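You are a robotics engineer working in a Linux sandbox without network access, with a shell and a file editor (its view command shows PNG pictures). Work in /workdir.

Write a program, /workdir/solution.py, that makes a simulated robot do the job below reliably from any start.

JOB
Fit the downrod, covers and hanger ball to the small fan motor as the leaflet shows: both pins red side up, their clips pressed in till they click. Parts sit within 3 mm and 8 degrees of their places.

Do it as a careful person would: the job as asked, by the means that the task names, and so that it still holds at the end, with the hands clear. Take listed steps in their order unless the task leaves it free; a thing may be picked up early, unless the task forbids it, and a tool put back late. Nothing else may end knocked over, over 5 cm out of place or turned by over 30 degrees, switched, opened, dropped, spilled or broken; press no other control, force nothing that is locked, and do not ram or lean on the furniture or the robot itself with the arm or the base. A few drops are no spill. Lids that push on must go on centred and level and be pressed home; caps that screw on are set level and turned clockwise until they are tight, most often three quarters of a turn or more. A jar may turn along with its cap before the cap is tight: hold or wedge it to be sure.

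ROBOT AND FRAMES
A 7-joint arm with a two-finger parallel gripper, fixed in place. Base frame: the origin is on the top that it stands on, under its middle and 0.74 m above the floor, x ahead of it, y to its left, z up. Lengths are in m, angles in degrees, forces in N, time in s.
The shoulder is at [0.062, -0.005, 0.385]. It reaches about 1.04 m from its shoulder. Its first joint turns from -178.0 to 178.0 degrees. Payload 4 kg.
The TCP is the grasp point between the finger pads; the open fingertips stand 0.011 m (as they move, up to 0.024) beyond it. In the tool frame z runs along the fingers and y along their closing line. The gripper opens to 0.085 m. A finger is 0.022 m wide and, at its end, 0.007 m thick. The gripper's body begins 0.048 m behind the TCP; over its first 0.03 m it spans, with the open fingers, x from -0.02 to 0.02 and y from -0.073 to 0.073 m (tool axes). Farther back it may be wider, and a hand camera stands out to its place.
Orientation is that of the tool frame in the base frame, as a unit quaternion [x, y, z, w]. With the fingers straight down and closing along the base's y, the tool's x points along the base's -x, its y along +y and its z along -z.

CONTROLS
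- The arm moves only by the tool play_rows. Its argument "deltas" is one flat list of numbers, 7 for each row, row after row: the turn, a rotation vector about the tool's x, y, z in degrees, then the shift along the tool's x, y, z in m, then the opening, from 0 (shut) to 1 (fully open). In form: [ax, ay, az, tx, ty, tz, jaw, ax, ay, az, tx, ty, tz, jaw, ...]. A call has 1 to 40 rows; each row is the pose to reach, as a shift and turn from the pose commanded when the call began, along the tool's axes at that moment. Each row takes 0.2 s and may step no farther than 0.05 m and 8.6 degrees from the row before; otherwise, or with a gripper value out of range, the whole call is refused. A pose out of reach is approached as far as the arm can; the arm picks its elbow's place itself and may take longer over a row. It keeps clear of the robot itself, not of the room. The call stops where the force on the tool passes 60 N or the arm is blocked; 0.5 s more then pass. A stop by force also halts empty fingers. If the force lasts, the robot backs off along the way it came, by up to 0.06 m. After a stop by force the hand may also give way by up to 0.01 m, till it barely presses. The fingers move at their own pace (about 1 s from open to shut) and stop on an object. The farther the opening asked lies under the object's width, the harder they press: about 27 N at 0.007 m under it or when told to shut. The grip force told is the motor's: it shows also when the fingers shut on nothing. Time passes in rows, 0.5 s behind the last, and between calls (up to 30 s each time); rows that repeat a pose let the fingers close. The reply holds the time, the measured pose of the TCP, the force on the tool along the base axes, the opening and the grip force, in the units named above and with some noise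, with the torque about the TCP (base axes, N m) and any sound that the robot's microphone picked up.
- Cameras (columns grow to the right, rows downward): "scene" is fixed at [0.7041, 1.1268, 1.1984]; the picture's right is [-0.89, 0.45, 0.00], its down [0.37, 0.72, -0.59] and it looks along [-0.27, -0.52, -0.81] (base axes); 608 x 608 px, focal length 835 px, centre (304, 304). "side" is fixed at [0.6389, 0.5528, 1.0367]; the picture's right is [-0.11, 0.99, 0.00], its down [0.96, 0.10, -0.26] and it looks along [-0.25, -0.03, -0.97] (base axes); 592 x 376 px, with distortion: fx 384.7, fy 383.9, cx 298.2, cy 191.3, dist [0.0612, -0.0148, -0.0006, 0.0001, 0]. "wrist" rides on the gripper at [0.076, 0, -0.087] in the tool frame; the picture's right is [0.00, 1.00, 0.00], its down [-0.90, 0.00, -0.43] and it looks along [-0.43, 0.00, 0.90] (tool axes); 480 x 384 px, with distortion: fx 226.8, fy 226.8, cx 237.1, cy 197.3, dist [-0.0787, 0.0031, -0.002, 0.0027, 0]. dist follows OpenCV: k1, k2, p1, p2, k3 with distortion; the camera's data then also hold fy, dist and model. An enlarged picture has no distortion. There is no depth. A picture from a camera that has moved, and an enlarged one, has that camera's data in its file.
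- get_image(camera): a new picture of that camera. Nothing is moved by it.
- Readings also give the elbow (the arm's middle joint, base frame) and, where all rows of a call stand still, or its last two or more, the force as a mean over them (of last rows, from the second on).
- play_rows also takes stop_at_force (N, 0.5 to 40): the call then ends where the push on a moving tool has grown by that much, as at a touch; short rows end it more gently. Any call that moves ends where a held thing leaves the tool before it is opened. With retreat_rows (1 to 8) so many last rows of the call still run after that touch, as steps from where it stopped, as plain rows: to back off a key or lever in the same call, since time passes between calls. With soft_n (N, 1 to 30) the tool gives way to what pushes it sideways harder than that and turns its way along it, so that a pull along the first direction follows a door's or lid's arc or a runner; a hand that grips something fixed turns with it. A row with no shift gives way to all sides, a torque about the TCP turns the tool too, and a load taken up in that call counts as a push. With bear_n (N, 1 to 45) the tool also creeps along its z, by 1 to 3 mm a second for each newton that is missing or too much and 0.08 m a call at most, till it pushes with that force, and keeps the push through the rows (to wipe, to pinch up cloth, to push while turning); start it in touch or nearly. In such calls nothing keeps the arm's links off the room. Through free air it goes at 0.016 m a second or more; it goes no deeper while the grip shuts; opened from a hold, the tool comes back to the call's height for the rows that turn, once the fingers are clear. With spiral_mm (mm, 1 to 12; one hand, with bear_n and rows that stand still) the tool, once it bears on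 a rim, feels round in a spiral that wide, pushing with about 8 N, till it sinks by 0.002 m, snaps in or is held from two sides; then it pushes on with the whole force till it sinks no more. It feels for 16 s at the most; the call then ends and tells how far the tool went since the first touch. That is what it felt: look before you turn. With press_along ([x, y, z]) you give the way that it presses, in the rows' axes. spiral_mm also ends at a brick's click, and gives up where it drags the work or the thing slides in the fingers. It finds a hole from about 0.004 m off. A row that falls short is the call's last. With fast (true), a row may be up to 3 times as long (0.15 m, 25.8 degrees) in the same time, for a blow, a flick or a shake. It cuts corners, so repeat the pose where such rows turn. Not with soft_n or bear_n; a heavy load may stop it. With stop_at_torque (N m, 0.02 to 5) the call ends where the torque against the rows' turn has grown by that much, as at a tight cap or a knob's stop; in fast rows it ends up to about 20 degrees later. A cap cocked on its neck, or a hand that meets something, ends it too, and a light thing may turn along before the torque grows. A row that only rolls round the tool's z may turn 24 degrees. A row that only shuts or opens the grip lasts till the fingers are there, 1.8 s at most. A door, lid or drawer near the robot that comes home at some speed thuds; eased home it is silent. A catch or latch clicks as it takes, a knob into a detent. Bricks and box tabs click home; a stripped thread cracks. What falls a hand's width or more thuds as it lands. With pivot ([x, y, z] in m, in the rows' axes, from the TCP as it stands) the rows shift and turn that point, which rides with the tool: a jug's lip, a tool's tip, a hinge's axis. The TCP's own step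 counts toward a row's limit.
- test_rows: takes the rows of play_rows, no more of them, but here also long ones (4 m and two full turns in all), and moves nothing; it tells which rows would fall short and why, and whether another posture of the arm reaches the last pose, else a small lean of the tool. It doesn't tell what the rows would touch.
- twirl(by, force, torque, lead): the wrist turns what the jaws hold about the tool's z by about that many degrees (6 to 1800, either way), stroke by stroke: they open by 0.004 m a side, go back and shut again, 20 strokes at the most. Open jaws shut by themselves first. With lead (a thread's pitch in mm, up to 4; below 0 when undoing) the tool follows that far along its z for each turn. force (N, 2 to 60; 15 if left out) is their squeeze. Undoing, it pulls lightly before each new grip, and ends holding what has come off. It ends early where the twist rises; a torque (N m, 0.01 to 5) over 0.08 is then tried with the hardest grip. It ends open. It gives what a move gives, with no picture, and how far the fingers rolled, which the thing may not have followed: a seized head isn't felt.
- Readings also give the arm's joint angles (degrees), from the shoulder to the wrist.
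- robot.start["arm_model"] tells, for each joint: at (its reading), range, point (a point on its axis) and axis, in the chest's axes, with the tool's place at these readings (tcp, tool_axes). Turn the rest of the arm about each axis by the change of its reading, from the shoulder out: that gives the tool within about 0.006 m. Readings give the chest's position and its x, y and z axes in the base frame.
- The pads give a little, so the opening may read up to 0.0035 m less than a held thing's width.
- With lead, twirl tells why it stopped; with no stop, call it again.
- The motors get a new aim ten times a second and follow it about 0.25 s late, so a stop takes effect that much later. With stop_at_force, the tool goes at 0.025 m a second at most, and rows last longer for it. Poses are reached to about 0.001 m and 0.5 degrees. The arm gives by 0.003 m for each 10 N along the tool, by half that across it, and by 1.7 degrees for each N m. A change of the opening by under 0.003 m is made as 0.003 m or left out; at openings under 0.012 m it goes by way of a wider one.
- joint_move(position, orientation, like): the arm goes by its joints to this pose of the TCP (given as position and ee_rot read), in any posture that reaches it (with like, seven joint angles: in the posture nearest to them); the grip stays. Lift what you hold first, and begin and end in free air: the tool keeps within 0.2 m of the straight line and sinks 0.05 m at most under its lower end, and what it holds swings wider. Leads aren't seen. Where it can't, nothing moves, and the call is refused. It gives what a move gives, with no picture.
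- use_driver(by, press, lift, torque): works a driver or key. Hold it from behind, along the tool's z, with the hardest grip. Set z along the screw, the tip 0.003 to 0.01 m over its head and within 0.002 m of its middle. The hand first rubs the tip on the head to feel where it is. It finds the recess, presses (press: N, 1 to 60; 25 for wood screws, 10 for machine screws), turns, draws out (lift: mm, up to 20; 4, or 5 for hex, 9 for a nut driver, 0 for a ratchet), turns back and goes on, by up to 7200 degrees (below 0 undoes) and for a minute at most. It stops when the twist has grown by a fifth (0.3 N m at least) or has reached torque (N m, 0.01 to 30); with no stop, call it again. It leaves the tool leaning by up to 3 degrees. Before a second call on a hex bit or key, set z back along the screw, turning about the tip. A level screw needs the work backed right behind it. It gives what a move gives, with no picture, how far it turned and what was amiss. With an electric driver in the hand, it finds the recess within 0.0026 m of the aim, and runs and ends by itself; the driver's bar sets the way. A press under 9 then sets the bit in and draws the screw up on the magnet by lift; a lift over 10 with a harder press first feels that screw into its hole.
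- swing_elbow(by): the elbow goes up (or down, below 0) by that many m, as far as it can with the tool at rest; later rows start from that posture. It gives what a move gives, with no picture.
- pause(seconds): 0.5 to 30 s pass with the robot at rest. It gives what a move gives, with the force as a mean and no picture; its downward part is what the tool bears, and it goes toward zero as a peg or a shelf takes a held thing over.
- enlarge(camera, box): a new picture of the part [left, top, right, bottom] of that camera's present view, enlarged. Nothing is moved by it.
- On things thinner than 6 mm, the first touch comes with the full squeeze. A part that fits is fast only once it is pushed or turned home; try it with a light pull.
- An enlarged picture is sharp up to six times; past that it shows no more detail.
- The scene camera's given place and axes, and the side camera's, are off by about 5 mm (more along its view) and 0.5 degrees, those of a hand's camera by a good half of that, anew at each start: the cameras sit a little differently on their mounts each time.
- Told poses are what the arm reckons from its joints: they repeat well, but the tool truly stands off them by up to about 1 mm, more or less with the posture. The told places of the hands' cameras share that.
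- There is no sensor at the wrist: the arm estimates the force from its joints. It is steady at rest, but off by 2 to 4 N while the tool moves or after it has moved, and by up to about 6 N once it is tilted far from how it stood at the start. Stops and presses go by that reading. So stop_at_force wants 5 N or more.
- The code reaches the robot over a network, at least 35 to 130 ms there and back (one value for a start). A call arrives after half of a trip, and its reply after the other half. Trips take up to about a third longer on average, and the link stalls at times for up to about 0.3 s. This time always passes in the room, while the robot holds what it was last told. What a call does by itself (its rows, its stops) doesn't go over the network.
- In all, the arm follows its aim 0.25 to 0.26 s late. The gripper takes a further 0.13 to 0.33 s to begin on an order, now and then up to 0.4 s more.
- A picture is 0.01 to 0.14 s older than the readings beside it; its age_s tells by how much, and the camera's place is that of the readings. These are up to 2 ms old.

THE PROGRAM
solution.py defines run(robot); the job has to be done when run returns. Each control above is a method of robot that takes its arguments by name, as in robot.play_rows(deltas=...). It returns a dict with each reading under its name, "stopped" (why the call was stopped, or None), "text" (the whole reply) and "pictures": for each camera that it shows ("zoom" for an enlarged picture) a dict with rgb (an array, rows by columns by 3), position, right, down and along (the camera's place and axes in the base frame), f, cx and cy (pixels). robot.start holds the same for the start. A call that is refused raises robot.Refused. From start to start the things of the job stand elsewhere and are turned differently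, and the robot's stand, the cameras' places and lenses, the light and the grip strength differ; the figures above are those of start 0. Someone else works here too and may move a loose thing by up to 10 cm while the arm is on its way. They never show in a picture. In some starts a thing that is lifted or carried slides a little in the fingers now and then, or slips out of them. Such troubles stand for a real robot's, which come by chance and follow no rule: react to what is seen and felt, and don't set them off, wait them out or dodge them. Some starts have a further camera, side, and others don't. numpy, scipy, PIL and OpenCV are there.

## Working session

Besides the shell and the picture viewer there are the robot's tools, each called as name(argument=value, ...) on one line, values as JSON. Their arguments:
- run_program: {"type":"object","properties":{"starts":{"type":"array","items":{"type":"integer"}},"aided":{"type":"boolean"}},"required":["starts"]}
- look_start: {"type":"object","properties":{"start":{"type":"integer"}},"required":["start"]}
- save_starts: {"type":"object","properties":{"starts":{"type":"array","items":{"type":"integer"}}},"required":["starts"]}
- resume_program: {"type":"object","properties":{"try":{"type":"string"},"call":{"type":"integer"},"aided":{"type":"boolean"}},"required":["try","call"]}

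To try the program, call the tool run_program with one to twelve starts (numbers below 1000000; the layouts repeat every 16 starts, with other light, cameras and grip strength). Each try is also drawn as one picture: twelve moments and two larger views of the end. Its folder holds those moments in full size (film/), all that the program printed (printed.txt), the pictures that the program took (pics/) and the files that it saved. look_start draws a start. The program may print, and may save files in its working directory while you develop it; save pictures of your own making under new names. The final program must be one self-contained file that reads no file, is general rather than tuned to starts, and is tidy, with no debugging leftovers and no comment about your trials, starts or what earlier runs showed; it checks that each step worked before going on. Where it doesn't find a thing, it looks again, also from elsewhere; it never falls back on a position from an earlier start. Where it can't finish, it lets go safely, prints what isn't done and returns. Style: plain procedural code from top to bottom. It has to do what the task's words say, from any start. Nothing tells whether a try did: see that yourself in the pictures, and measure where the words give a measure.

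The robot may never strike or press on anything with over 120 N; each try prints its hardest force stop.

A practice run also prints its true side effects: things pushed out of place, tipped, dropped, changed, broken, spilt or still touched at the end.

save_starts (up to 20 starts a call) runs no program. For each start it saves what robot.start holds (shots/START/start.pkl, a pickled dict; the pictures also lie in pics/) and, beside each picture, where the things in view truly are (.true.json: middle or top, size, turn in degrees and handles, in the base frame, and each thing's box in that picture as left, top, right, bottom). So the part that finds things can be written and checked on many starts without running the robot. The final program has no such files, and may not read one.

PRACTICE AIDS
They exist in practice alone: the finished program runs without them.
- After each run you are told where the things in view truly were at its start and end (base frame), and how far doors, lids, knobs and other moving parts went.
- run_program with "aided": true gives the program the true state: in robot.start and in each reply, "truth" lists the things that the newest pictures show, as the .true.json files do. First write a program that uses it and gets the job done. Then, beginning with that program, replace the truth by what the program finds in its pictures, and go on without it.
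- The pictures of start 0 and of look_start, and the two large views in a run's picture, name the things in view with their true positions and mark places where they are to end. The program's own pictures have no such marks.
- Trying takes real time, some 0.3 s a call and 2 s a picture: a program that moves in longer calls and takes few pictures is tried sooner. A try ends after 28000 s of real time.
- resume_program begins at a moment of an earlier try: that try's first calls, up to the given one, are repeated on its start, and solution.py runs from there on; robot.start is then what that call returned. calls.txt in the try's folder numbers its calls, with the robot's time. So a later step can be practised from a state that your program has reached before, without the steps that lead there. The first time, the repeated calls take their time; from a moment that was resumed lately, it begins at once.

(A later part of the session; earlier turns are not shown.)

```bash
cd /workdir && sed -n 14,72p src/d_arm.py; cat src/e_plan.py src/f_kit.py
```

```text
def beyond_range(joints, margin):
    low, high = rig["arm"]["range"].T
    return joints - np.clip(joints, low + margin, high - margin)


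def settle(goal, joints, limits=1.0):
    """Joint angles near the given ones that reach the goal, elbow up and off the joints' ends; None if there are none."""
    for _ in range(40):
        T, points, axes = chain(joints)
        miss = np.r_[T[:3, 3] - goal[:3, 3], 5 * turn_vector(T @ inverse(goal))]
        over = beyond_range(joints, np.array([25, 3, 25, 6, 25, 10, 25]))
        J = np.vstack([np.radians(np.cross(axes, T[:3, 3] - points)).T, 5 * axes.T,
                       0.02 * np.eye(7)[2], 0.1 * limits * np.diag(over != 0), 0.03 * np.eye(7)])
        step = np.linalg.lstsq(J, -np.r_[miss, 0.02 * joints[2], 0.1 * limits * over, np.zeros(7)], rcond=None)[0]
        joints = joints + step * min(1.0, 20 / (np.abs(step).max() + 1e-9))
        if np.abs(step).max() < 0.3:
            break
    return joints if np.linalg.norm(miss) < 4 and not (limits and beyond_range(joints, 2.5).any()) else None


def stretch(T):
    """How far the wrist is from the shoulder with the tool at T."""
    return float(np.linalg.norm(carry(T, rig["arm"]["wrist"]) - rig["arm"]["points"][1]))


def in_reach(T, spare=6.0):
    return 0.37 * rig["arm"]["span"] < stretch(T) < rig["arm"]["span"] - spare


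def postures(goal, near):
    """The postures that reach the goal, the easiest first."""
    if not in_reach(goal, 2.0):
        return []
    outward = heading(carry(goal, rig["arm"]["wrist"]) - rig["arm"]["points"][0])
    plain = settle(goal, np.array([outward, 40, 0, 80, 5, 50, wrapped(heading(goal[:3, 0]) - outward)]), limits=0)
    if plain is None:
        return []
    found = []
    for seed in (wrapped(plain), wrapped(plain * [1, 1, 1, 1, 1, -1, 1] + [0, 0, 0, 0, 180, 0, 180])):
        others = [seed - 360 * np.sign(seed[k]) * np.eye(7)[k] for k in (4, 6) if abs(seed[k]) > 150]
        found += [q for q in (settle(goal, s) for s in [seed] + others) if q is not None and arm_clearance(q) > 0]
    return sorted(found, key=lambda q: 2 * abs(q[2]) + 0.4 * abs(q[4]) + 0.6 * np.abs(q - near).max())


def kit():
    return things["board"]["T"]


def room_clearance(points):
    """How far points of the kit frame are from the leaflet, the wiring boxes beside the board and the wall."""
    x, y, z = points.T
    leaflet = np.max([np.abs(x) - 265, z - 270, 0.87 * (140 - y) + 0.5 * z], axis=0)
    return np.min([leaflet, np.max([405 - x, 40 - y, z - 45], axis=0), 470 - y], axis=0)


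def clearance(points, without=()):
    """The least distance from these points to what stands on the table."""
# ---------------------------------------------------------------- choosing grips

# How a part may rest on a level top, as turns about its y: first as it is needed, then ever farther from that.
TILTS = dict(rod=(0, 90), pin=(-6.6, 90), clip=(0, 90, -90), cover=(0, 96.5), ring=(0,), canopy=(0, 51, 180), ball=(0, 103, 180))


def kind(name):
    return name.split()[-1]


def grounded(part, T):
    """The part turned as T turns it, with its middle over the origin and its lowest point level with that."""
    middle = carry(T, SHAPES[part]["bound"][0])
    return shift(-middle[0], -middle[1], -carry(T, SHAPES[part]["skin"])[:, 2].min()) @ T


def rests(part):
    return [grounded(part, turn(Y, tilt)) for tilt in TILTS[part]]


def grip(rotation, point, across, depth, width, opening, cost=0.0, askew=False):
    """A way to hold a part: the point, in the part's frame, lies so far across the pads and so deep between them.

    A grip that is askew only serves to bring the part to a better place."""
    pinch = np.array([across, 0, fingertip(width) - depth])
    return dict(T=shift(point) @ rotation @ shift(-pinch), pinch=pinch, width=width, opening=opening, cost=cost, askew=askew)


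def present_grip(name):
    """The grip in which the held part is seen to be."""
    return dict(things[name]["way"], T=inverse(things[name]["T"]), slack=1.0)


def pin_grips():
    """By two faces of the head, the pads ending flush with it; or by the shank, from the side of the tip."""
    ways = []
    for roll, side in product((0, 90, 180, 270), (1, -1)):
        for lean, depth, skew in product((-45, -35, -25, -12, 0, 10, 18, 25, 35, 50), (3, 1.5, 0, -1.5), (0, -18, 18, -32, 32)):
            flush = 11 - (5 - depth * np.sin(np.radians(lean))) / np.cos(np.radians(lean))
            ways.append(grip(turn(X, roll) @ hand_turn(90 - 90 * side + skew, side * lean), (5.5, 0, 0), -side * flush * (lean >= 0),
                             depth, (14 if roll % 180 else 12) + abs(skew) / 11, 24 + abs(skew) / 8,
                             abs(lean) / 4 - 4 * depth + 3 * abs(skew), skew != 0))
        for lean, low in product((-35, -45, -55), (-2.5, -1.5)):
            ways.append(grip(turn(X, roll) @ hand_turn(90 - 90 * side, side * lean), carry(turn(X, roll), (-21, 0, low)),
                             -11 * side, 0, 6, 20, 60 + low))
    return ways


def clip_grips():
    """By the faces of the loop, with a corner of the pads, from the side to which it bulges."""
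    ways = []
    for side, lean, y, z in product((1, -1), (0, 12, 25, 32, 40), (-6, -2, 1, 2.5, 3.5, 4.5, 5.5), (27, 29, 31, 32.5, 34)):
        way = grip(hand_turn(90 * side, side * lean), (0, y, z), -11 * side, 0, WIRE, 13)
        across, _, along = carry(inverse(way["T"]), SHAPES["clip"]["lines"][:, :3]).T
        ways.append(dict(way, cost=40 - np.sum((np.abs(across) < 11) & (along < fingertip(WIRE)))))
    return ways


def grips(part):
    """The ways to hold a part, the best first."""
    around, steep = range(0, 360, 15), (-55, -45, -35, 35, 45)
    if part == "rod":
        ways = [grip(hand_turn(a, lean), (0, 0, 136), 0, 12, 21.3, 40, abs(lean) + abs(wrapped(a, 180)) / 3)
                for a in around for lean in (0, -12, -24)]
        ways += [grip(turn(Y, end) @ hand_turn(a, lean), carry(turn(Y, end), (0, 0, 52)) + 76 * Z, 0, 2.5, 21.3, 40, 90)
                 for a in around for lean in steep for end in (0, 180)]
    elif part == "ball":
        ways = [grip(hand_turn(a, lean), (0, 0, 41), 0, 11, 32, 50, abs(lean)) for a in around for lean in (0, -12, -24)]
        ways += [grip(hand_turn(a, lean), (0, 0, 39), 0, 6, 32, 50, 40 + abs(lean)) for a in around for lean in steep]
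        ways += [grip(hand_turn(a, lean), (0, 0, 17), 0, 4, 45.5, 64, 200, True) for a in around for lean in (-135, -145, 135, 145)]
    elif part == "cover":
        ways = [grip(hand_turn(a, lean), (0, 0, 74.5), -4, 8, 36, 56, abs(lean + 42)) for a in around for lean in (-42, -50)]
    elif part == "ring":
        ways = [grip(hand_turn(a, lean), (0, 0, 2), -10.5, 0.5, 58, 76, abs(lean + 44)) for a in around for lean in (-44, -52)]
    elif part == "canopy":
        ways = [grip(turn(Z, a) @ turn(Y, 16) @ hand_turn(side, lean), carry(turn(Z, a), (56.5, 0, 45)), 0, 7, 3.8, 20, abs(lean))
                for a in around for side in (90, 270) for lean in (0, -15)]
    elif part == "clip":
        ways = clip_grips()
    else:
        ways = pin_grips()
    return sorted(ways, key=lambda way: way["cost"])


def hand_room(T, width, without):
    return clearance(carry(T, hand_shape(width)["skin"]), without)


def points_down(T):
    return T[2, 2] < -0.45


def awkwardness(T):
    found = postures(T, rig["joints"])
    return min((abs(q[2]) + 0.15 * abs(q[4]) + 0.15 * abs(q[6]) + 2 * max(0, 25 - q[3]) + np.abs(beyond_range(q, 15)).sum()
                for q in found), default=np.inf)


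def cost_of_taking(name, way, T, margin=0.0):
    """How awkward it is for the open hand to come down on the part at T; infinite if it can't."""
    clear = (points_down(T) and in_reach(T, 6 + 3 * margin) and in_reach(shift(0, 0, 45) @ T, 6 + 3 * margin)
             and min(hand_room(T, w, [name]) for w in (way["width"], way["opening"])) > 1.0 + margin
             and hand_room(T, way["opening"], [name, "board"]) > 2.5 + margin
             and all(hand_room(shift(0, 0, h) @ T, way["opening"], [name]) > 4 + margin for h in (15, 30, 50, 80, 120, 170)))
    return way["cost"] + max(awkwardness(T), awkwardness(shift(0, 0, 45) @ T)) if clear else np.inf


def cheapest(options, cost, tries):
    """The first few options whose cost is finite, as pairs of cost and option, the cheapest first."""
    rated = ((c, option) for option in options if np.isfinite(c := cost(option)))
    return sorted(islice(rated, tries), key=lambda pair: pair[0])


def cost_of_fitting(name, way, goal, known):
    """How awkward it is to bring the part through the goal's poses with this grip; infinite if it can't be done."""
    extra, poses = goal
    tools, slack = [pose @ way["T"] for pose in poses], way.get("slack", 0.0)
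    key = tuple(np.round(tools[0].ravel(), 2))
    if key not in known:
        clear = not way["askew"] and all(points_down(T) and in_reach(T, 6 - 3 * slack) for T in tools)
        clear = clear and all(hand_room(T, way["width"], [name]) > 0.6 - slack for T in tools)
        clear = clear and hand_room(tools[0], way["width"] + 3.5, [name]) > -0.7 - slack
        known[key] = max(awkwardness(T) for T in tools) if clear else np.inf
    return extra + known[key]


def is_vacant(name, T):
    """Whether nothing else is known to be where this part would be."""
    return clearance(carry(T, SHAPES[kind(name)]["bound"][0])[None], [name, "board", "table", "holders"]) > 2


def holder_poses(name):
    """The poses that the part would have in the kit's holders for it, as far as these are empty."""
    poses = dict(rod=[shift(*ROD_HOLDER, BOARD_TOP) @ turn(Z, 25)], clip=[shift(x, y - 2.4, 13.7) for x, y in CLIP_BLOCKS])
    return [kit() @ T for T in poses.get(kind(name), []) if is_vacant(name, kit() @ T)]


def free_spots(name):
    """Open places on the board, in easy reach, the roomiest first."""
    spots = []
    for x, y in product(range(-320, 321, 20), range(-140, 81, 20)):
        spot = carry(kit(), [x, y, BOARD_TOP])
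        room = clearance(spot[None] + [0, 0, 12], [name, "board", "table"])
        far = np.linalg.norm((spot - rig["arm"]["points"][0])[:2]) / rig["arm"]["span"]
        if room > things[name]["shape"]["bound"][1] + 8:
            way_there = np.linalg.norm(spot - pose_of(name)[:3, 3])
            spots.append((min(room, 90) - 300 * max(0, abs(far - 0.72) - 0.1) - 0.05 * way_there, spot))
    apart_spots = []
    for _, spot in sorted(spots, key=lambda pair: -pair[0]):
        if all(np.linalg.norm(spot - other) > 55 for other in apart_spots):
            apart_spots.append(spot)
    return apart_spots


def places(name, rest):
    """For each spot, the poses in which the part may be laid down so. An upright rod or clip goes into its holder."""
    if kind(name) == "clip" and rest[2, 2] > 0.999:
        return [[T, turned_about(T, carry(T, [0, 2.4, 0]), turn(Z, 180))] for T in holder_poses(name)]
    spots = [T[:3, 3] for T in holder_poses(name) if rest[2, 2] > 0.999] + free_spots(name)[:8]
    return [[shift(spot) @ turn(Z, yaw) @ rest for yaw in range(0, 360, 20)] for spot in spots]


def clears_floor(part, rest, way):
    T = rest @ way["T"]
    return points_down(T) and (part == "clip" or carry(T, hand_shape(way["width"])["skin"])[:, 2].min() > 1.0)


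def plan_taking(name, goals, relay=True):
    """A grip and the goal that it leads to; or, failing that, a grip and a place to lay the part down first.

    A goal is a cost and a list of poses. A held part keeps its grip. Returns None if there is no plan."""
    part, pose, ways, known = kind(name), pose_of(name), grips(kind(name)), {}

    def best_goal(way):
        if "goal" not in way:
            way["goal"] = min(((cost_of_fitting(name, way, goal, known), goal[1]) for goal in goals), key=lambda pair: pair[0])
        return way["goal"]

    def taking(at, rest, tries):
        """The grips that can take the part at a pose and then fit it or, given a rest, lay it down so."""
        in_hand = at is pose and things[name]["held"]

        def cost(way):
            if not points_down(at @ way["T"]) or rest is not None and not clears_floor(part, rest, way):
                return np.inf
            onward = best_goal(way)[0] if rest is None else 0.0
            return onward if in_hand or np.isinf(onward) else onward + cost_of_taking(name, way, at @ way["T"])
        return cheapest([present_grip(name)] if in_hand else ways, cost, tries)

    for _, way in taking(pose, None, 24):
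        return way, best_goal(way)[1], None
    if not relay or not any(np.isfinite(best_goal(way)[0]) for way in ways):
        return None
    lying = rests(part)[:1 if part in ("rod", "clip") else 2]
    for rest, next_rest in zip(lying + [grounded(part, pose)], [None] + lying):
        firsts = taking(pose, rest, 40)
        for poses in places(name, rest) if firsts else []:
            plans = []
            for place in poses:
                for cost, (first, way) in cheapest(firsts, lambda f: cost_of_taking(name, f[1], place @ f[1]["T"]), 1):
                    plans += [(first + cost + onward, way, place) for onward, _ in taking(place, next_rest, 1)]
            if plans:
                _, way, place = min(plans, key=lambda plan: plan[0])
                return way, None, place
    return None


# ---------------------------------------------------------------- finding the kit

def kit_from_colour(views):
    """The pose at which the green board, with the motor standing on it, best matches the views."""
    pitch, axis = 6.0, np.arange(-1250.0, 1251.0, 6.0)
    x, y = np.meshgrid(axis, axis)
    layers = []
    for height in (BOARD_TOP, 45.0):
        green = np.zeros(x.shape, np.float32)
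        for view in views:
            pixels = project(view, np.dstack([x, y, np.full(x.shape, height)]))
            r, g, b = np.moveaxis(sample(view["rgb"], pixels).astype(np.float32) + 3, -1, 0)
            green += np.where((g > 1.12 * r) & (g > 1.18 * b), 1.0, -0.3) * in_picture(view, pixels) * (r + g + b > 15)
        layers.append(np.clip(green, -0.3, 1))
    u, v = np.meshgrid(*[np.arange(-75, 76) * pitch] * 2)
    motor = cv2.filter2D(layers[1], -1, -2 * (np.hypot(u, v) < 98).astype(np.float32))
    best = (-np.inf, None)
    for yaw in range(0, 360, 3):
        outside = SHAPES["board"]["distance"](carry(turn(Z, -yaw), np.dstack([u, v, np.full(u.shape, BOARD_TOP)])))
        pattern = np.where(outside <= 0, np.hypot(u, v) > 150, -1.5 * (outside < 40)).astype(np.float32)
        _, score, _, (column, row) = cv2.minMaxLoc(cv2.filter2D(layers[0], -1, pattern) + motor)
        if score > best[0]:
            best = score, shift(axis[column], axis[row], 0) @ turn(Z, yaw)
    return best[1]


def place_kit(T):
    for name in ("motor", "board", "holders"):
        things[name] = estimate(T, [4, 4, 0.3, 0.03, 0.03, 0.5], SHAPES[name])


def outward(point):
    """The azimuth that points away from the robot."""
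    return heading(point - rig["arm"]["points"][0])


def over(x, y):
    """Brings the wrist camera high over a point of the kit frame, with the fingers out of the way."""
    point = carry(kit(), [x, y, BOARD_TOP])
    look_from(point - 115 * turn(Z, outward(point))[:3, 0], outward(point), -10, 460)
    return point


def find_kit():
    """Finds the board and the motor on it; where the guess is not borne out, looks from further places."""
    views = [snapshot("scene"), snapshot("wrist")]
    for azimuth in (0, 50, -50, 100, -100):
        place_kit(kit_from_colour(views))
        board = doubt(things["board"], [30, 30, 0.3, 0.03, 0.03, 4])
        try:
            over(0, -30)
            views.append(snapshot("wrist"))
            found = fit([(views[-1], board)], [board, rig["lens"]["wrist"]], 40, [things["motor"]])[0, 0]
            if found > 0.5:
                return place_kit(board["T"])
        except Trouble:
            pass
        things.clear()
        travel(turn(Z, azimuth) @ shift(480, 0, 420) @ hand_turn(0, -20))
        views.append(snapshot("wrist"))
    raise Trouble("the kit was not found")


def calibrate():
    """Measures how both cameras really sit, on the coupling and on the fingers."""
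    motor, board, lens = things["motor"], things["board"], rig["lens"]
    coupling, pairs = carry(kit(), [0, 0, 105]), []
    set_jaws(50)
    for azimuth in (-80, 0, 80):
        T = shift(coupling + [0, 0, 80]) @ hand_turn(outward(coupling) + azimuth)
        glide(T) if pairs else travel(T)
        pairs.append((close_up("wrist", coupling, 90), motor))
    unknowns = [motor, lens["wrist"]] + [view["drift"] for view, _ in pairs]
    fit(pairs, unknowns, 15)
    for opening in (50, 14):
        set_jaws(opening)
        view = close_up("wrist", carry(rig["tool"], [6, 0, 0]), max(45, opening + 25))
        pairs.append((view, estimate(np.eye(4), [1] * 6, fingers_shape(view["width"]), held=True)))
    found = fit(pairs, unknowns, 2)
    if found[:, 0].min() < 0.6:
        raise Trouble("the motor's coupling was not recognised")
    place_kit(motor["T"])
    set_jaws(FULL_OPENING)


def calibrate_scene_camera():
    """Measures how the scene camera really stands, on the board and the coupling."""
    lens, motor = rig["lens"]["scene"], things["motor"]
    pairs = [(snapshot("scene"), things["board"])]
    fit(pairs, [lens], 30, [motor])
    pairs.append((close_up("scene", carry(kit(), [0, 0, 105]), 90), motor))
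    fit(pairs, [lens], 8, [motor])
    rely_on(lens, [0.7, 0.7, 1.5, 0.02, 0.02, 0.1])
```

```bash
cd /workdir && cat src/g_find.py
```

```text
# ---------------------------------------------------------------- measuring parts

SEEN = 0.55   # the agreement from which a part counts as seen


def tool_now():
    return rig["tool"] @ rig["drift"]


def pose_of(name):
    return tool_now() @ things[name]["T"] if things[name]["held"] else things[name]["T"]


def middle_of(name):
    return carry(pose_of(name), things[name]["shape"]["bound"][0])


def bystanders(but=None):
    """What may stand between a camera and a part."""
    return [thing for name, thing in things.items() if name != but and not thing.get("lost")]


def share_in_sight(view, name):
    return len(outline(view, things[name], bystanders())[0]) / len(things[name]["shape"]["lines"])


def both_cameras(point, size):
    wrist, scene = close_up("wrist", point, size), close_up("scene", point, size)
    scene["drift"] = wrist["drift"]
    return [wrist, scene]


def frame_size(shape):
    return 2.3 * shape["bound"][1] + 20


def doubt_resting(body, spread):
    """Doubts a pose along and about the base's axes through the middle of the part."""
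    return doubt(body, spread, inverse(body["T"]) @ shift(carry(body["T"], body["shape"]["bound"][0])))


def agreement(found):
    """The share of an outline that lies on edges, over several views, each counted by how much of it it shows.

    A view that agrees counts for more than one that doesn't, since something unknown may stand in that one's way."""
    weights = np.minimum(found[:, 1], 0.3) * (0.3 + found[:, 0])
    return float(found[:, 0] @ weights / max(weights.sum(), 0.15))


def best_fit(views, bodies, free, others, searches):
    """Fits the free bodies, the drift and the scene camera, with ever wider searches while a body sits badly.

    Changes nothing; returns the first body's agreement, and each unknown with its fitted pose."""
    unknowns = [*free, views[0]["drift"], views[1]["lens"]]
    start, best = [u["T"] for u in unknowns], None
    for search in searches:
        found = fit([(view, body) for body in bodies for view in views], unknowns, search, others)
        quality = [agreement(rows) for rows in found.reshape(len(bodies), len(views), 2)]
        if best is None or sum(quality) > sum(best[0]) + 0.03:
            best = quality, [(u, u["T"]) for u in unknowns]
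        for u, T in zip(unknowns, start):
            u["T"] = T
        if min(best[0]) > 0.75:
            break
    return best[0][0], best[1]


def observe(views, free, fixed=()):
    """Refits the free things to the views, and the arm's drift by the fixed ones.

    Returns the agreement of the first of the free things; if that one is not seen, nothing is changed."""
    bodies = [things[name] for name in (*free, *fixed)]
    quality, fitted = best_fit(views, bodies, bodies[:len(free)], bystanders(), (0, 4, 12))
    if quality > SEEN:
        for unknown, T in fitted:
            unknown["T"] = T
        rig["drift"] = views[0]["drift"]["T"]
    return quality


def match(view, part, body, points, tangents, reach):
    """Slides an outline and the part's colours over the picture by up to reach mm. Returns the best score and its shift."""
    steps = int(reach * pixels_per_mm(view, body))
    scores = shift_scores(view, body, *pixels_and_normals(view, body, points, tangents), steps)
    for colour, probes in patches(part, placed(body, view), eye_pose(view)[:3, 3]):
        scores *= 0.4 + 0.6 * slide([colour_maps(view)[colour]] * len(probes), project(view, probes), steps)
    _, score, _, jump = cv2.minMaxLoc(scores)
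    return score, np.subtract(jump, steps)


def tint(views, part, body, others):
    """How well the colours at a part's place match its own, in the views that show them."""
    matches = {}
    for view in views:
        for colour, probes in patches(part, placed(body, view), eye_pose(view)[:3, 3]):
            probes = probes[in_sight(view, probes, others)]
            if len(probes):
                matches.setdefault(colour, []).append(sample(colour_maps(view)[colour], project(view, probes)[None]).mean())
    return float(np.mean([np.mean(values) for values in matches.values()] or [1.0]))


def likeliest(views, name, guesses):
    """Fits the most promising of these guesses at a part. Returns the best one's agreement, its tint and itself."""
    part, others, rated = kind(name), bystanders(name), []

    def promise(body):
        outlines = [(view, *outline(view, body, others)) for view in views]
        return sum(match(view, part, body, points[::2], tangents[::2], 4)[0] for view, points, tangents in outlines if len(points) > 24)

    for body in sorted(guesses, key=promise, reverse=True)[:5]:
        quality, fitted = best_fit(views, [body], [body], others, (0, 5))
        body["T"] = fitted[0][1]
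        rated.append((quality, 0.4 + 0.6 * tint(views, part, body, others), body))
    return max(rated, key=lambda rating: rating[0] * rating[1])


# ---------------------------------------------------------------- finding the parts

def attitudes(part, fallen):
    """For each way that a part may rest, its poses turned about the vertical."""
    found = []
    for rest in rests(part)[:None if fallen else 1]:
        upright, large = abs(rest[2, 2]) > 0.999, SHAPES[part]["bound"][1] > 50
        step = 360 if upright and part not in ("ball", "clip") else 5 if large else 12
        rolls = (0, 90, 180, 270) if part == "pin" and rest[2, 2] > 0.9 else (0,)
        found.append([turn(Z, yaw) @ rest @ turn(X, roll) for yaw in range(0, 180 if upright else 360, step) for roll in rolls])
    return found


def scan(view, part, spots, poses, reach):
    """Slides the part in each pose over the picture, up to reach mm from each spot. Returns pairs of score and pose."""
    shape, eye, found = SHAPES[part], eye_pose(view)[:3, 3], []
    for spot, pose in product(spots, poses):
        body = dict(T=shift(spot) @ pose, shape=shape, held=False)
        points, tangents = edges_from(shape, carry(inverse(body["T"]), eye))
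        chosen = np.linspace(0, len(points) - 1, 130).astype(int)
        chosen = chosen[~hidden(carry(body["T"], points[chosen]), eye, shape, body["T"])]
        score, jump = match(view, part, body, points[chosen], tangents[chosen], reach)
        middle = carry(body["T"], shape["bound"][0])
        found.append((score, shift(on_plane(view, project(view, middle) + jump, middle[2]) - middle) @ body["T"]))
    return found


def best_first(found, least):
    return [T for score, T in sorted(found, key=lambda pair: -pair[0]) if score > least]


def sweep(view, part, fallen):
    """Scans all of the board and the table round it that the view shows. Returns poses, the likeliest first."""
    found = []
    for poses in attitudes(part, fallen):
        pitch = np.clip(2600 / carry(poses[0], SHAPES[part]["skin"])[:, 2].max(), 25, 130)
        spots = carry(kit(), [(x + pitch / 2, y + pitch / 2, BOARD_TOP) for x in np.arange(-450, 450, pitch)
                              for y in np.arange(-225, 165, pitch)])
        found += scan(view, part, spots[in_picture(view, project(view, spots), -pitch / 3)], poses, 0.6 * pitch)
    return best_first(found, 0.25)


def floor_gap(T, shape):
    """How far a part at T is above the board and the table."""
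    x, y, z = carry(inverse(kit()) @ T, shape["skin"]).T
    return np.min(z - BOARD_TOP * (SHAPES["board"]["distance"](np.c_[x, y, 0 * z + 1]) < 0))


def variants(part, T, eye):
    """Guesses at a part that is seen at about T: turned about its axis and, at the board's edge, tilted."""
    shape = SHAPES[part]
    middle = carry(T, shape["bound"][0])
    edge = np.abs(carry(inverse(kit()), middle)[:2] - SHAPES["board"]["bound"][0][:2]) - [360, 160]
    astride = abs(edge.max()) < shape["bound"][1]
    if part == "pin":
        tilts = [turn(np.cross(Z, T[:3, 0]), tilt) for tilt in (0, -6, -12, 9, 17, 24)]
        spins = [turn(X, roll) for roll in (0, 90, 180, 270)]
    else:
        tilts = [turn(kit()[:3, 1 - np.argmax(edge)], tilt) for tilt in (0, 12, -12)]
        spins = [turn(Z, spin) for spin in (range(0, 180, 15) if part in ("rod", "ball") else (0,))]
    guesses = []
    for tilt, spin in product(tilts if astride else tilts[:1], spins):
        pose = turned_about(T @ spin, middle, tilt)
        for _ in range(2):
            pose = shift((middle - eye) * floor_gap(pose, shape) / (eye[2] - middle[2])) @ pose
        guesses.append(doubt_resting(dict(T=pose, shape=shape, held=False), [3, 3, 2, *[5 if astride else 2] * 2, 8]))
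    return guesses


def recognise(name, T, fallen=None):
    """Looks closely for a part at T or, if told whether it may have fallen, in any pose there. Returns whether it is found."""
    part, shape = kind(name), SHAPES[kind(name)]
    middle = carry(T, shape["bound"][0])
    views = both_cameras(middle, frame_size(shape) + 15)
    guesses = [doubt_resting(dict(T=T, shape=shape, held=False), [3, 3, 2, 2, 2, 8])]
    if fallen is not None:
        poses = [pose for poses in attitudes(part, fallen) for pose in poses]
        rough = best_first(scan(views[0], part, [[*middle[:2], BOARD_TOP]], poses, 14), 0.2)[:3]
        guesses = [guess for pose in rough for guess in variants(part, pose, eye_pose(views[0])[:3, 3])]
    if guesses:
        quality, colour, body = likeliest(views, name, guesses)
        if quality * colour > (0.78 if part == "clip" else SEEN) and is_vacant(name, body["T"]):
            things[name] = dict(body, quality=quality)
            return True
    return False


def look_for(name, view, poses, fallen):
    """Looks at the part's holder and then at the first few different places of these poses. Returns whether it is found."""
    if any(recognise(name, T) for T in holder_poses(name)):
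        return True
    tried = []
    for T in poses():
        middle = carry(T, SHAPES[kind(name)]["bound"][0])
        new = len(tried) < 4 and all(np.linalg.norm(middle - other) > 20 for other in tried)
        if new and is_vacant(name, T) and len(in_sight(view, middle[None], bystanders(name))):
            tried.append(middle)
            if recognise(name, T, fallen):
                return True
    return False


def search(names, near=()):
    """Looks down on the table from one place after another, first over the given points, till the parts are found."""
    missing, fallen = list(names), len(near) > 0
    lookouts = [carry(inverse(kit()), point)[:2] for point in near]
    for x, y in lookouts + [(230, -50), (-230, -50), (0, -130), (330, -150), (-330, -150), (150, 60), (-150, 60)]:
        with suppress(Trouble):
            over(x, y)
            view = mosaic()
            swept = cache(lambda part: sweep(view, part, fallen))
            missing = [name for name in missing if not look_for(name, view, lambda: swept(kind(name)), fallen)]
        if not missing:
            return
    raise Impasse("not found: " + ", ".join(missing))
```

```bash
cd /workdir && cat src/h_fit.py
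```

```text
# ---------------------------------------------------------------- handling parts

# In the leaflet's order: what each part goes on, and its seat in that part's frame.
SEATS = {"rod": ("motor", (0, 0, 91)), "lower pin": ("motor", (SLEEVE, 0, LOWER_HOLE)),
         "lower clip": ("lower pin", (-PIN_HOLE, 0, -9.8)), "cover": ("rod", (0, 0, -9)), "ring": ("cover", (0, 0, 62)),
         "canopy": ("cover", (0, 0, 72)), "ball": ("rod", (0, 0, 104)), "upper pin": ("ball", (SLEEVE, 0, BALL_HOLE)),
         "upper clip": ("upper pin", (-PIN_HOLE, 0, -9.8))}
# How far from its seat a part is halted to be lined up; at the last halt it is about to enter.
HALTS = dict(rod=(48, 43, 39, 35), pin=(54, 51, 48.5, 46), clip=(24, 21, 18, 15.3), cover=(175, 165, 112),
             ring=(112, 104, 36, 30), canopy=(102, 94, 24, 19), ball=(63, 59, 55, 51))
ENTRY = dict(rod=32, pin=42, clip=12, cover=160, ring=99, canopy=89, ball=48)
# The point of a part to look at while it is fitted, and how much round it.
FOCUS = dict(rod=((0, 0, 10), 110), pin=((-30, 0, 0), 90), clip=((0, 3, 12), 55), cover=((0, 0, 45), 150),
             ring=((0, 0, 0), 100), canopy=((0, 0, 20), 150), ball=((0, 0, 15), 100))
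# How far a fitted part may have shifted since it was last seen.
PLAY = dict(rod=(0.2, 0.2, 0.2, 0.6, 0.6, 1), pin=(0.8, 0.3, 0.3, 2.5, 0.6, 0.6), clip=(1, 1, 1.5, 3, 3, 4),
            cover=(0.6, 0.6, 0.5, 0.6, 0.6, 1), ring=(0.6, 0.6, 1, 1, 1, 1), canopy=(0.8, 0.8, 1, 1, 1, 1),
            ball=(0.8, 0.8, 0.4, 0.7, 0.7, 1.5))
IN_THE_FINGERS = np.array([1.5, 0.4, 1.5, 1.5, 3, 1.5])


def way_out(name):
    """The direction, in the part's frame, from which it is pushed to its seat."""
    return X if kind(name) == "pin" else Z


def seat_of(name, short=0.0):
    """Where a part is to end, or so far short of that. A clip stands upright in its pin's hole, however the pin has rolled."""
    host, place = SEATS[name]
    T = things[host]["T"]
    if kind(name) == "clip":
        hole, upright = [-PIN_HOLE, 0, 0], seat_of(host)
        T = shift(carry(T, hole) - carry(upright, hole)) @ upright
    return T @ shift(place + short * way_out(name))


def misfit(name):
    """How far a part is short of its seat, how far beside the way to it, and by how much it is turned."""
    D = inverse(seat_of(name)) @ pose_of(name)
    short = float(D[:3, 3] @ way_out(name))
    angle = angle_between(D[:3, 2], Z) if things[name]["shape"].get("plain") else apart(D, np.eye(4))[1]
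    return short, float(np.linalg.norm(D[:3, 3] - short * way_out(name))), angle


def is_seated(name):
    short, beside, angle = misfit(name)
    return np.hypot(short, beside) < 2.5 and angle < (4 if name in ("rod", "ball") else 6)


def is_entered(name):
    """Whether the part is so far on its way that it can only be moved along it."""
    short, beside, _ = misfit(name)
    return -10 < short < ENTRY[kind(name)] and beside < 12


def steer(name, pose, **how):
    """Moves the held part from where it is seen to be to the pose."""
    return glide(pose @ inverse(pose_of(name)) @ rig["aim"], **how)


def doubt_grip(name, spread):
    way = things[name]["way"]
    doubt(things[name], spread, shift(way["point"] - way["T"][:3, 3]) @ way["T"])


def look_at_load(name, free=(), fixed=()):
    """Measures how the held part sits in the fingers, together with the things that it is to go on."""
    point, size = FOCUS[kind(name)]
    for slack in (1, 5):
        doubt_grip(name, slack * IN_THE_FINGERS)
        if observe(carry(pose_of(name), point), size, [name, *free], fixed):
            return
    raise Trouble(f"the {name} is not seen in the fingers")


def hosts_of(name):
    """The fitted parts to measure along with this one, each allowed its play, and the motor if it is near."""
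    host = SEATS[name][0]
    free = [n for n in (host, "ball" if name == "upper clip" else "rod") if n not in ("motor", name)]
    for n in free:
        doubt(things[n], PLAY[kind(n)])
    return list(dict.fromkeys(free)), ["motor"] if name in ("rod", "lower pin", "lower clip", "cover") else []


def look_in_place(name):
    """Measures a part that rests on the motor against what it rests on. Returns whether it is seen."""
    doubt(things[name], 3 * np.array(PLAY[kind(name)]))
    free, fixed = hosts_of(name)
    return observe(middle_of(name), frame_size(things[name]["shape"]) + 25, [name, *free], fixed)


def follow_motor():
    """Measures whether the motor has slid on the board, with the rod in it."""
    motor = doubt(things["motor"], [2, 2, 0.02, 0.01, 0.01, 0.7])
    before = motor["T"]
    observe(carry(before, [0, 0, 105]), 90, ["motor"])
    things["rod"]["T"] = motor["T"] @ inverse(before) @ things["rod"]["T"]


def look_at_resting(name):
    if is_entered(name):
        seen = look_in_place(name)
    else:
        doubt_resting(things[name], [2, 2, 1, 2, 2, 3] if kind(name) != "clip" else [1, 1, 0.7, 2, 2, 2])
        seen = observe(middle_of(name), frame_size(things[name]["shape"]), [name])
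    if not seen:
        things[name]["lost"] = True
        raise Trouble(f"the {name} is not seen where it was")


def look_at_fitted(name):
    """Measures a part that has been let go on the motor; where it isn't seen well, looks from another side."""
    thing, short = things[name], misfit(name)[0]
    sunk = shift(-short * seat_of(name)[:3, 2]) @ thing["T"]
    guesses = [thing["T"]] if kind(name) in ("pin", "clip") or short < 1 else [sunk, thing["T"]]
    for azimuth in (None, 0, 90, -90):
        if azimuth is not None:
            look_from(middle_of(name), outward(middle_of(name)) + azimuth, -5, 260)
        for thing["T"] in guesses:
            if look_in_place(name):
                return
    thing["lost"] = True
    raise Trouble(f"the {name} is not seen where it was let go")


def withdraw(distance=50.0):
    """Takes the open hand away by the clearest of a few straight ways."""
    back, closing = -rig["aim"][:3, 2], rig["aim"][:3, 1]

    def room(way):
        poses = [shift(way * h) @ tool_now() for h in (3, 7, 12, 20, 30, distance)]
        return sum(min(hand_room(T, rig["width"], ["table"]), 4) for T in poses) - 100 * (not in_reach(poses[-1], 3))

    inward = unit((rig["arm"]["points"][0] - rig["aim"][:3, 3]) * [1, 1, 0])
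    ways = [Z, back, unit(back + Z), unit(back + 0.5 * inward), unit(Z + 0.5 * inward), unit(back - 0.5 * back[2] * Z)]
    way = max(ways, key=room)
    glide(shift(10 * unit(way - closing * (way @ closing))) @ rig["aim"], shift(way * distance) @ rig["aim"], pace=8)


def let_go(name):
    thing = things[name]
    thing.update(T=pose_of(name), held=False)
    set_jaws(CLIP_RELEASE if kind(name) == "clip" else thing["way"]["opening"])
    withdraw()


def pick(name, way):
    """Comes down on the part and takes it. Returns False if it turns out not to lie as the grip needs it."""
    thing = things[name]
    if kind(name) == "clip":
        look_from(middle_of(name), heading(-thing["T"][:3, 0]), 25, 190)
        look_at_resting(name)
    set_jaws(way["opening"])
    travel(shift(0, 0, 45) @ thing["T"] @ way["onto"])
    for height in (15, 0):
        look_at_resting(name)
        onto = thing["T"] @ way["onto"]
        if np.isinf(cost_of_taking(name, way, onto, -0.8)):
            return False
        if glide(shift(0, 0, height) @ onto @ inverse(tool_now()) @ rig["aim"], pace=3 if height else 1.5, stop_at_force=8):
            raise Trouble(f"the hand met something on its way to the {name}")
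    miss = (inverse(tool_now()) @ onto)[:3, 3]
    set_jaws(max(0.0, way["width"] - 8))
    if rig["width"] > way["width"] + 1:
        glide(rig["aim"], dwell=3)
    if not max(0.5, way["width"] - 4) < rig["width"] < way["width"] + 2.5:
        set_jaws(way["opening"])
        raise Trouble(f"the fingers did not close on the {name}")
    thing.update(T=shift(miss * [1, 0, 1]) @ inverse(way["T"]), held=True, way=way, gripped=rig["width"])
    return True


def lift(name):
    glide(shift(0, 0, 30) @ rig["aim"], raised(rig["aim"], 45), pace=4)
    look_at_load(name)


def lay_down(name, place):
    travel(shift(0, 0, 25) @ place @ inverse(things[name]["T"]))
    look_at_load(name)
    steer(name, shift(0, 0, 6) @ place, pace=4, stop_at_force=6)
    steer(name, shift(0, 0, -0.5) @ place, pace=1.2, stop_at_force=6)
    let_go(name)


def goals_for(name, first, last=0.0):
    """The ways through which the part may go, from so far short of its seat to so far."""
    if things[name]["shape"].get("plain"):
        spins = [(0, spin) for spin in range(0, 360, 15)]
    elif name in ("rod", "ball"):
        off = heading((inverse(seat_of(name)) @ pose_of(name))[:3, 0])
        spins = [(abs(wrapped(spin - off)), spin) for spin in (0, 180)]
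    else:
        spins = [(0, 0)]
    stops = [last, *[-2] * (kind(name) == "clip"), *np.linspace(last, first, int((first - last) / 45) + 2)[1:]]
    return [(cost, [seat_of(name, short) @ turn(Z, spin) for short in stops]) for cost, spin in spins]


def aimed(name, way, goal):
    """The grip, with how far short of the seat it brings the part; a symmetric part's turn is counted from the goal."""
    D = inverse(seat_of(name)) @ goal
    spin = turn(Z, heading(D[:3, 0]))
    things[name]["T"] = things[name]["T"] @ inverse(spin)
    return dict(way, T=spin @ way["T"], onto=spin @ way["onto"], point=carry(spin, way["point"]),
                short=round(D[:3, 3] @ way_out(name)))


def choose_plan(name):
    """A grip, then either the pose to push the part to or the place to lay it down for a better grip."""
    first = HALTS[kind(name)][0]
    if is_entered(name):
        return plan_taking(name, goals_for(name, max(misfit(name)[0], 0)), relay=False)
    twin = name.replace("lower", "upper")
    for last, relay in product((0, 14) if kind(name) == "pin" else (0,), (False, True)):
        for _ in range(1 + (twin != name)):
            if not things[name].get("lost") and (plan := plan_taking(name, goals_for(name, first, last), relay)):
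                return plan
            things[name], things[twin] = things[twin], things[name]
    return None


def fetch(name):
    """Takes the part with a grip in which it can be fitted."""
    for _ in range(7):
        lost = [n for n, thing in things.items() if thing.get("lost")]
        if lost:
            search(lost, [middle_of(n) for n in lost])
        plan, entered = choose_plan(name), is_entered(name)
        if plan is None:
            raise Impasse(f"there is no way to take the {name}")
        way, goal, place = plan
        if goal is not None:
            way = aimed(name, way, goal[0])
        if pick(name, way):
            if not entered:
                lift(name)
            if goal is not None:
                return None
            lay_down(name, place)
    raise Trouble(f"the {name} could not be taken")


# ---------------------------------------------------------------- fitting parts

def push(name, short, force, pace=1.5):
    """Pushes the held part on till it is so far short of its seat. Returns whether it met that force first."""
    way = seat_of(name)[:3, :3] @ way_out(name)
    return glide(shift(way * (short - misfit(name)[0])) @ rig["aim"], pace=pace, stop_at_force=force)


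def line_up(name, short):
    """Looks at the held part and brings it onto its way, so far short of the seat. Returns whether it met something."""
    look_at_load(name, *hosts_of(name))
    return steer(name, seat_of(name, short), pace=3, stop_at_force=8)


def bring_in(name):
    """Carries the held part to its way in and along that till it is about to enter."""
    halts = HALTS[kind(name)]
    aside = shift(-25, 10, 20) if kind(name) == "clip" else np.eye(4)
    travel(seat_of(name, halts[0]) @ aside @ inverse(things[name]["T"]))
    for short in halts[kind(name) != "clip":]:
        if line_up(name, short):
            return


def sidesteps(name, step):
    """Small steps to the sides of a part's way in, first across the edges of the cross holes."""
    first = Z if kind(name) == "pin" else X
    return [shift(step * k * side) for k in (1, 2) for side in (first, -first, Y, -Y)]


def slide_home(name):
    """Pushes the part to its seat; where it catches on an edge, eases it back and tries a little to the side."""
    end, asides = things[name]["way"]["short"], sidesteps(name, 0.9)
    stroke_length, beyond, slack = (16, 1.2, 1.2) if kind(name) == "pin" else (200, 0.6, 3.5)
    for _ in range(20):
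        target = max(end - beyond, misfit(name)[0] - stroke_length)
        stopped = push(name, target, 10 - len(asides) / 2.7)
        if stopped and name == "lower pin":
            follow_motor()
        look_at_load(name, *hosts_of(name))
        left = misfit(name)[0]
        if left < end + slack * (2 if stopped else 1):
            return
        if stopped or left > target + 3.5:
            if not asides:
                break
            push(name, left + (3 if stopped else left - target + 2), 15)
            look_at_load(name, *hosts_of(name))
            steer(name, seat_of(name, misfit(name)[0] - 1) @ asides.pop(0), pace=1, stop_at_force=12)
    raise Trouble(f"the {name} does not slide home")


def find_hole(name):
    """Sinks the clip's straight leg into the pin's hole."""
    halts = HALTS["clip"]
    for aside in sidesteps(name, 0.6):
        push(name, min(misfit(name)[0], 5), 6, pace=0.8)
        look_at_load(name, *hosts_of(name))
        short, beside, _ = misfit(name)
        if short < 8 and beside < 2.2:
            return
        push(name, halts[-3], 15)
        line_up(name, halts[-2])
        look_at_load(name, *hosts_of(name))
        steer(name, seat_of(name, halts[-1]) @ aside, pace=3, stop_at_force=8)
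    raise Trouble(f"the {name} does not find the pin's hole")


def press_down(name):
    """Presses the clip down in small steps and takes the load off again. Returns whether it was heard to snap.

    Under load the arm gives way to the side, which would twist the clip; each step makes up for that."""
    pin_out = max(0.0, misfit(SEATS[name][0])[0] - 0.6)
    seat = seat_of(name, misfit(name)[0]) @ shift(-pin_out, 0, 0)
    down, centring = -seat[:3, 2], shift(seat[:3, 3] - pose_of(name)[:3, 3])
    unloaded, line, bias = centring @ rig["aim"], carry(centring, rig["tool"][:3, 3]), rig["force"]

    def step(length):
        off = line - rig["tool"][:3, 3]
        glide(shift(off + (length - off @ down) * down) @ rig["aim"], pace=0.7)

    rig["heard"] = ""
    for _ in range(24):
        step(1.2)
        if "snap" in rig["heard"] or np.linalg.norm(rig["force"] - bias) > 32:
            break
    glide(shift(down * ((rig["tool"][:3, 3] - line) @ down + 0.3)) @ unloaded, pace=1.5)
    step(0)
    return "snap" in rig["heard"]


def roll_upright(name):
    """Rolls the pin by its clip till both stand upright."""
    pin = SEATS[name][0]
    for _ in range(4):
        look_at_load(name, *hosts_of(name))
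        roll = max((turn_vector(inverse(seat_of(n)) @ pose_of(n))[0] for n in (pin, name)), key=abs)
        if abs(roll) < 4:
            return
        axis = things[pin]["T"]
        glide(turned_about(rig["aim"], axis[:3, 3], turn(axis[:3, 0], -np.clip(0.8 * roll, -5, 5))), pace=0.7, stop_at_force=8)


def click_home(name):
    for _ in range(3):
        find_hole(name)
        if press_down(name):
            things[name]["clicked"] = True
            return roll_upright(name)
        push(name, 7, 30)
        look_at_load(name, *hosts_of(name))
    raise Trouble(f"the {name} did not click")


def is_done(name):
    thing = things[name]
    return not thing["held"] and not thing.get("lost") and ("clicked" in thing if kind(name) == "clip" else is_seated(name))


def free_hand():
    """Lets go of what is held: in place if it has entered its seat, else on an open spot of the board."""
    name = held()
    if not name:
        return withdraw()
    if is_entered(name):
        return let_go(name)
    if misfit(name)[1] < 12:
        push(name, HALTS[kind(name)][0], 15)
    thing, centred = things[name], shift(-middle_of(name)) @ pose_of(name)
    for spot, yaw in product(free_spots(name), sorted(range(-180, 180, 20), key=abs)):
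        place = turn(Z, yaw) @ centred
        place = shift(spot - Z * carry(place, thing["shape"]["skin"])[:, 2].min()) @ place
        if np.isfinite(cost_of_taking(name, thing["way"], place @ inverse(thing["T"]))):
            return lay_down(name, place)
    raise Impasse(f"there is no place to put the {name} down")


def fit_part(name):
    """Fetches the part, fits it and checks it; tries anew when something goes wrong."""
    troubled = False
    for _ in range(8):
        try:
            if troubled:
                troubled = False
                free_hand()
            fetch(name)
            line_up(name, misfit(name)[0] + 0.5) if is_entered(name) else bring_in(name)
            click_home(name) if kind(name) == "clip" else slide_home(name)
            let_go(name)
            look_at_fitted(name)
        except Impasse:
            raise
        except Trouble as trouble:
            print(f"Trying again: {trouble}.")
            troubled = True
        if is_done(name):
            return
    raise Impasse(f"the {name} could not be fitted")


def survey():
    """Finds the kit, measures the cameras on it and finds the parts."""
    find_kit()
    calibrate()
    over(230, -50)
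    calibrate_scene_camera()
    for name in ("lower clip", "upper clip"):
        things[name] = estimate(in_holder(name), PLAY["clip"], SHAPES["clip"])
    search(["cover", "canopy", "rod", "ball", "ring", "lower pin", "upper pin"])


def run(robot):
    set_up(robot)
    done = []
    try:
        survey()
        for name in SEATS:
            fit_part(name)
            done.append(name)
        glide(raised(rig["aim"], 60))
    except (Trouble, robot.Refused) as trouble:
        print(f"Stopped: {trouble}. Not fitted: {', '.join(name for name in SEATS if name not in done)}.")
```

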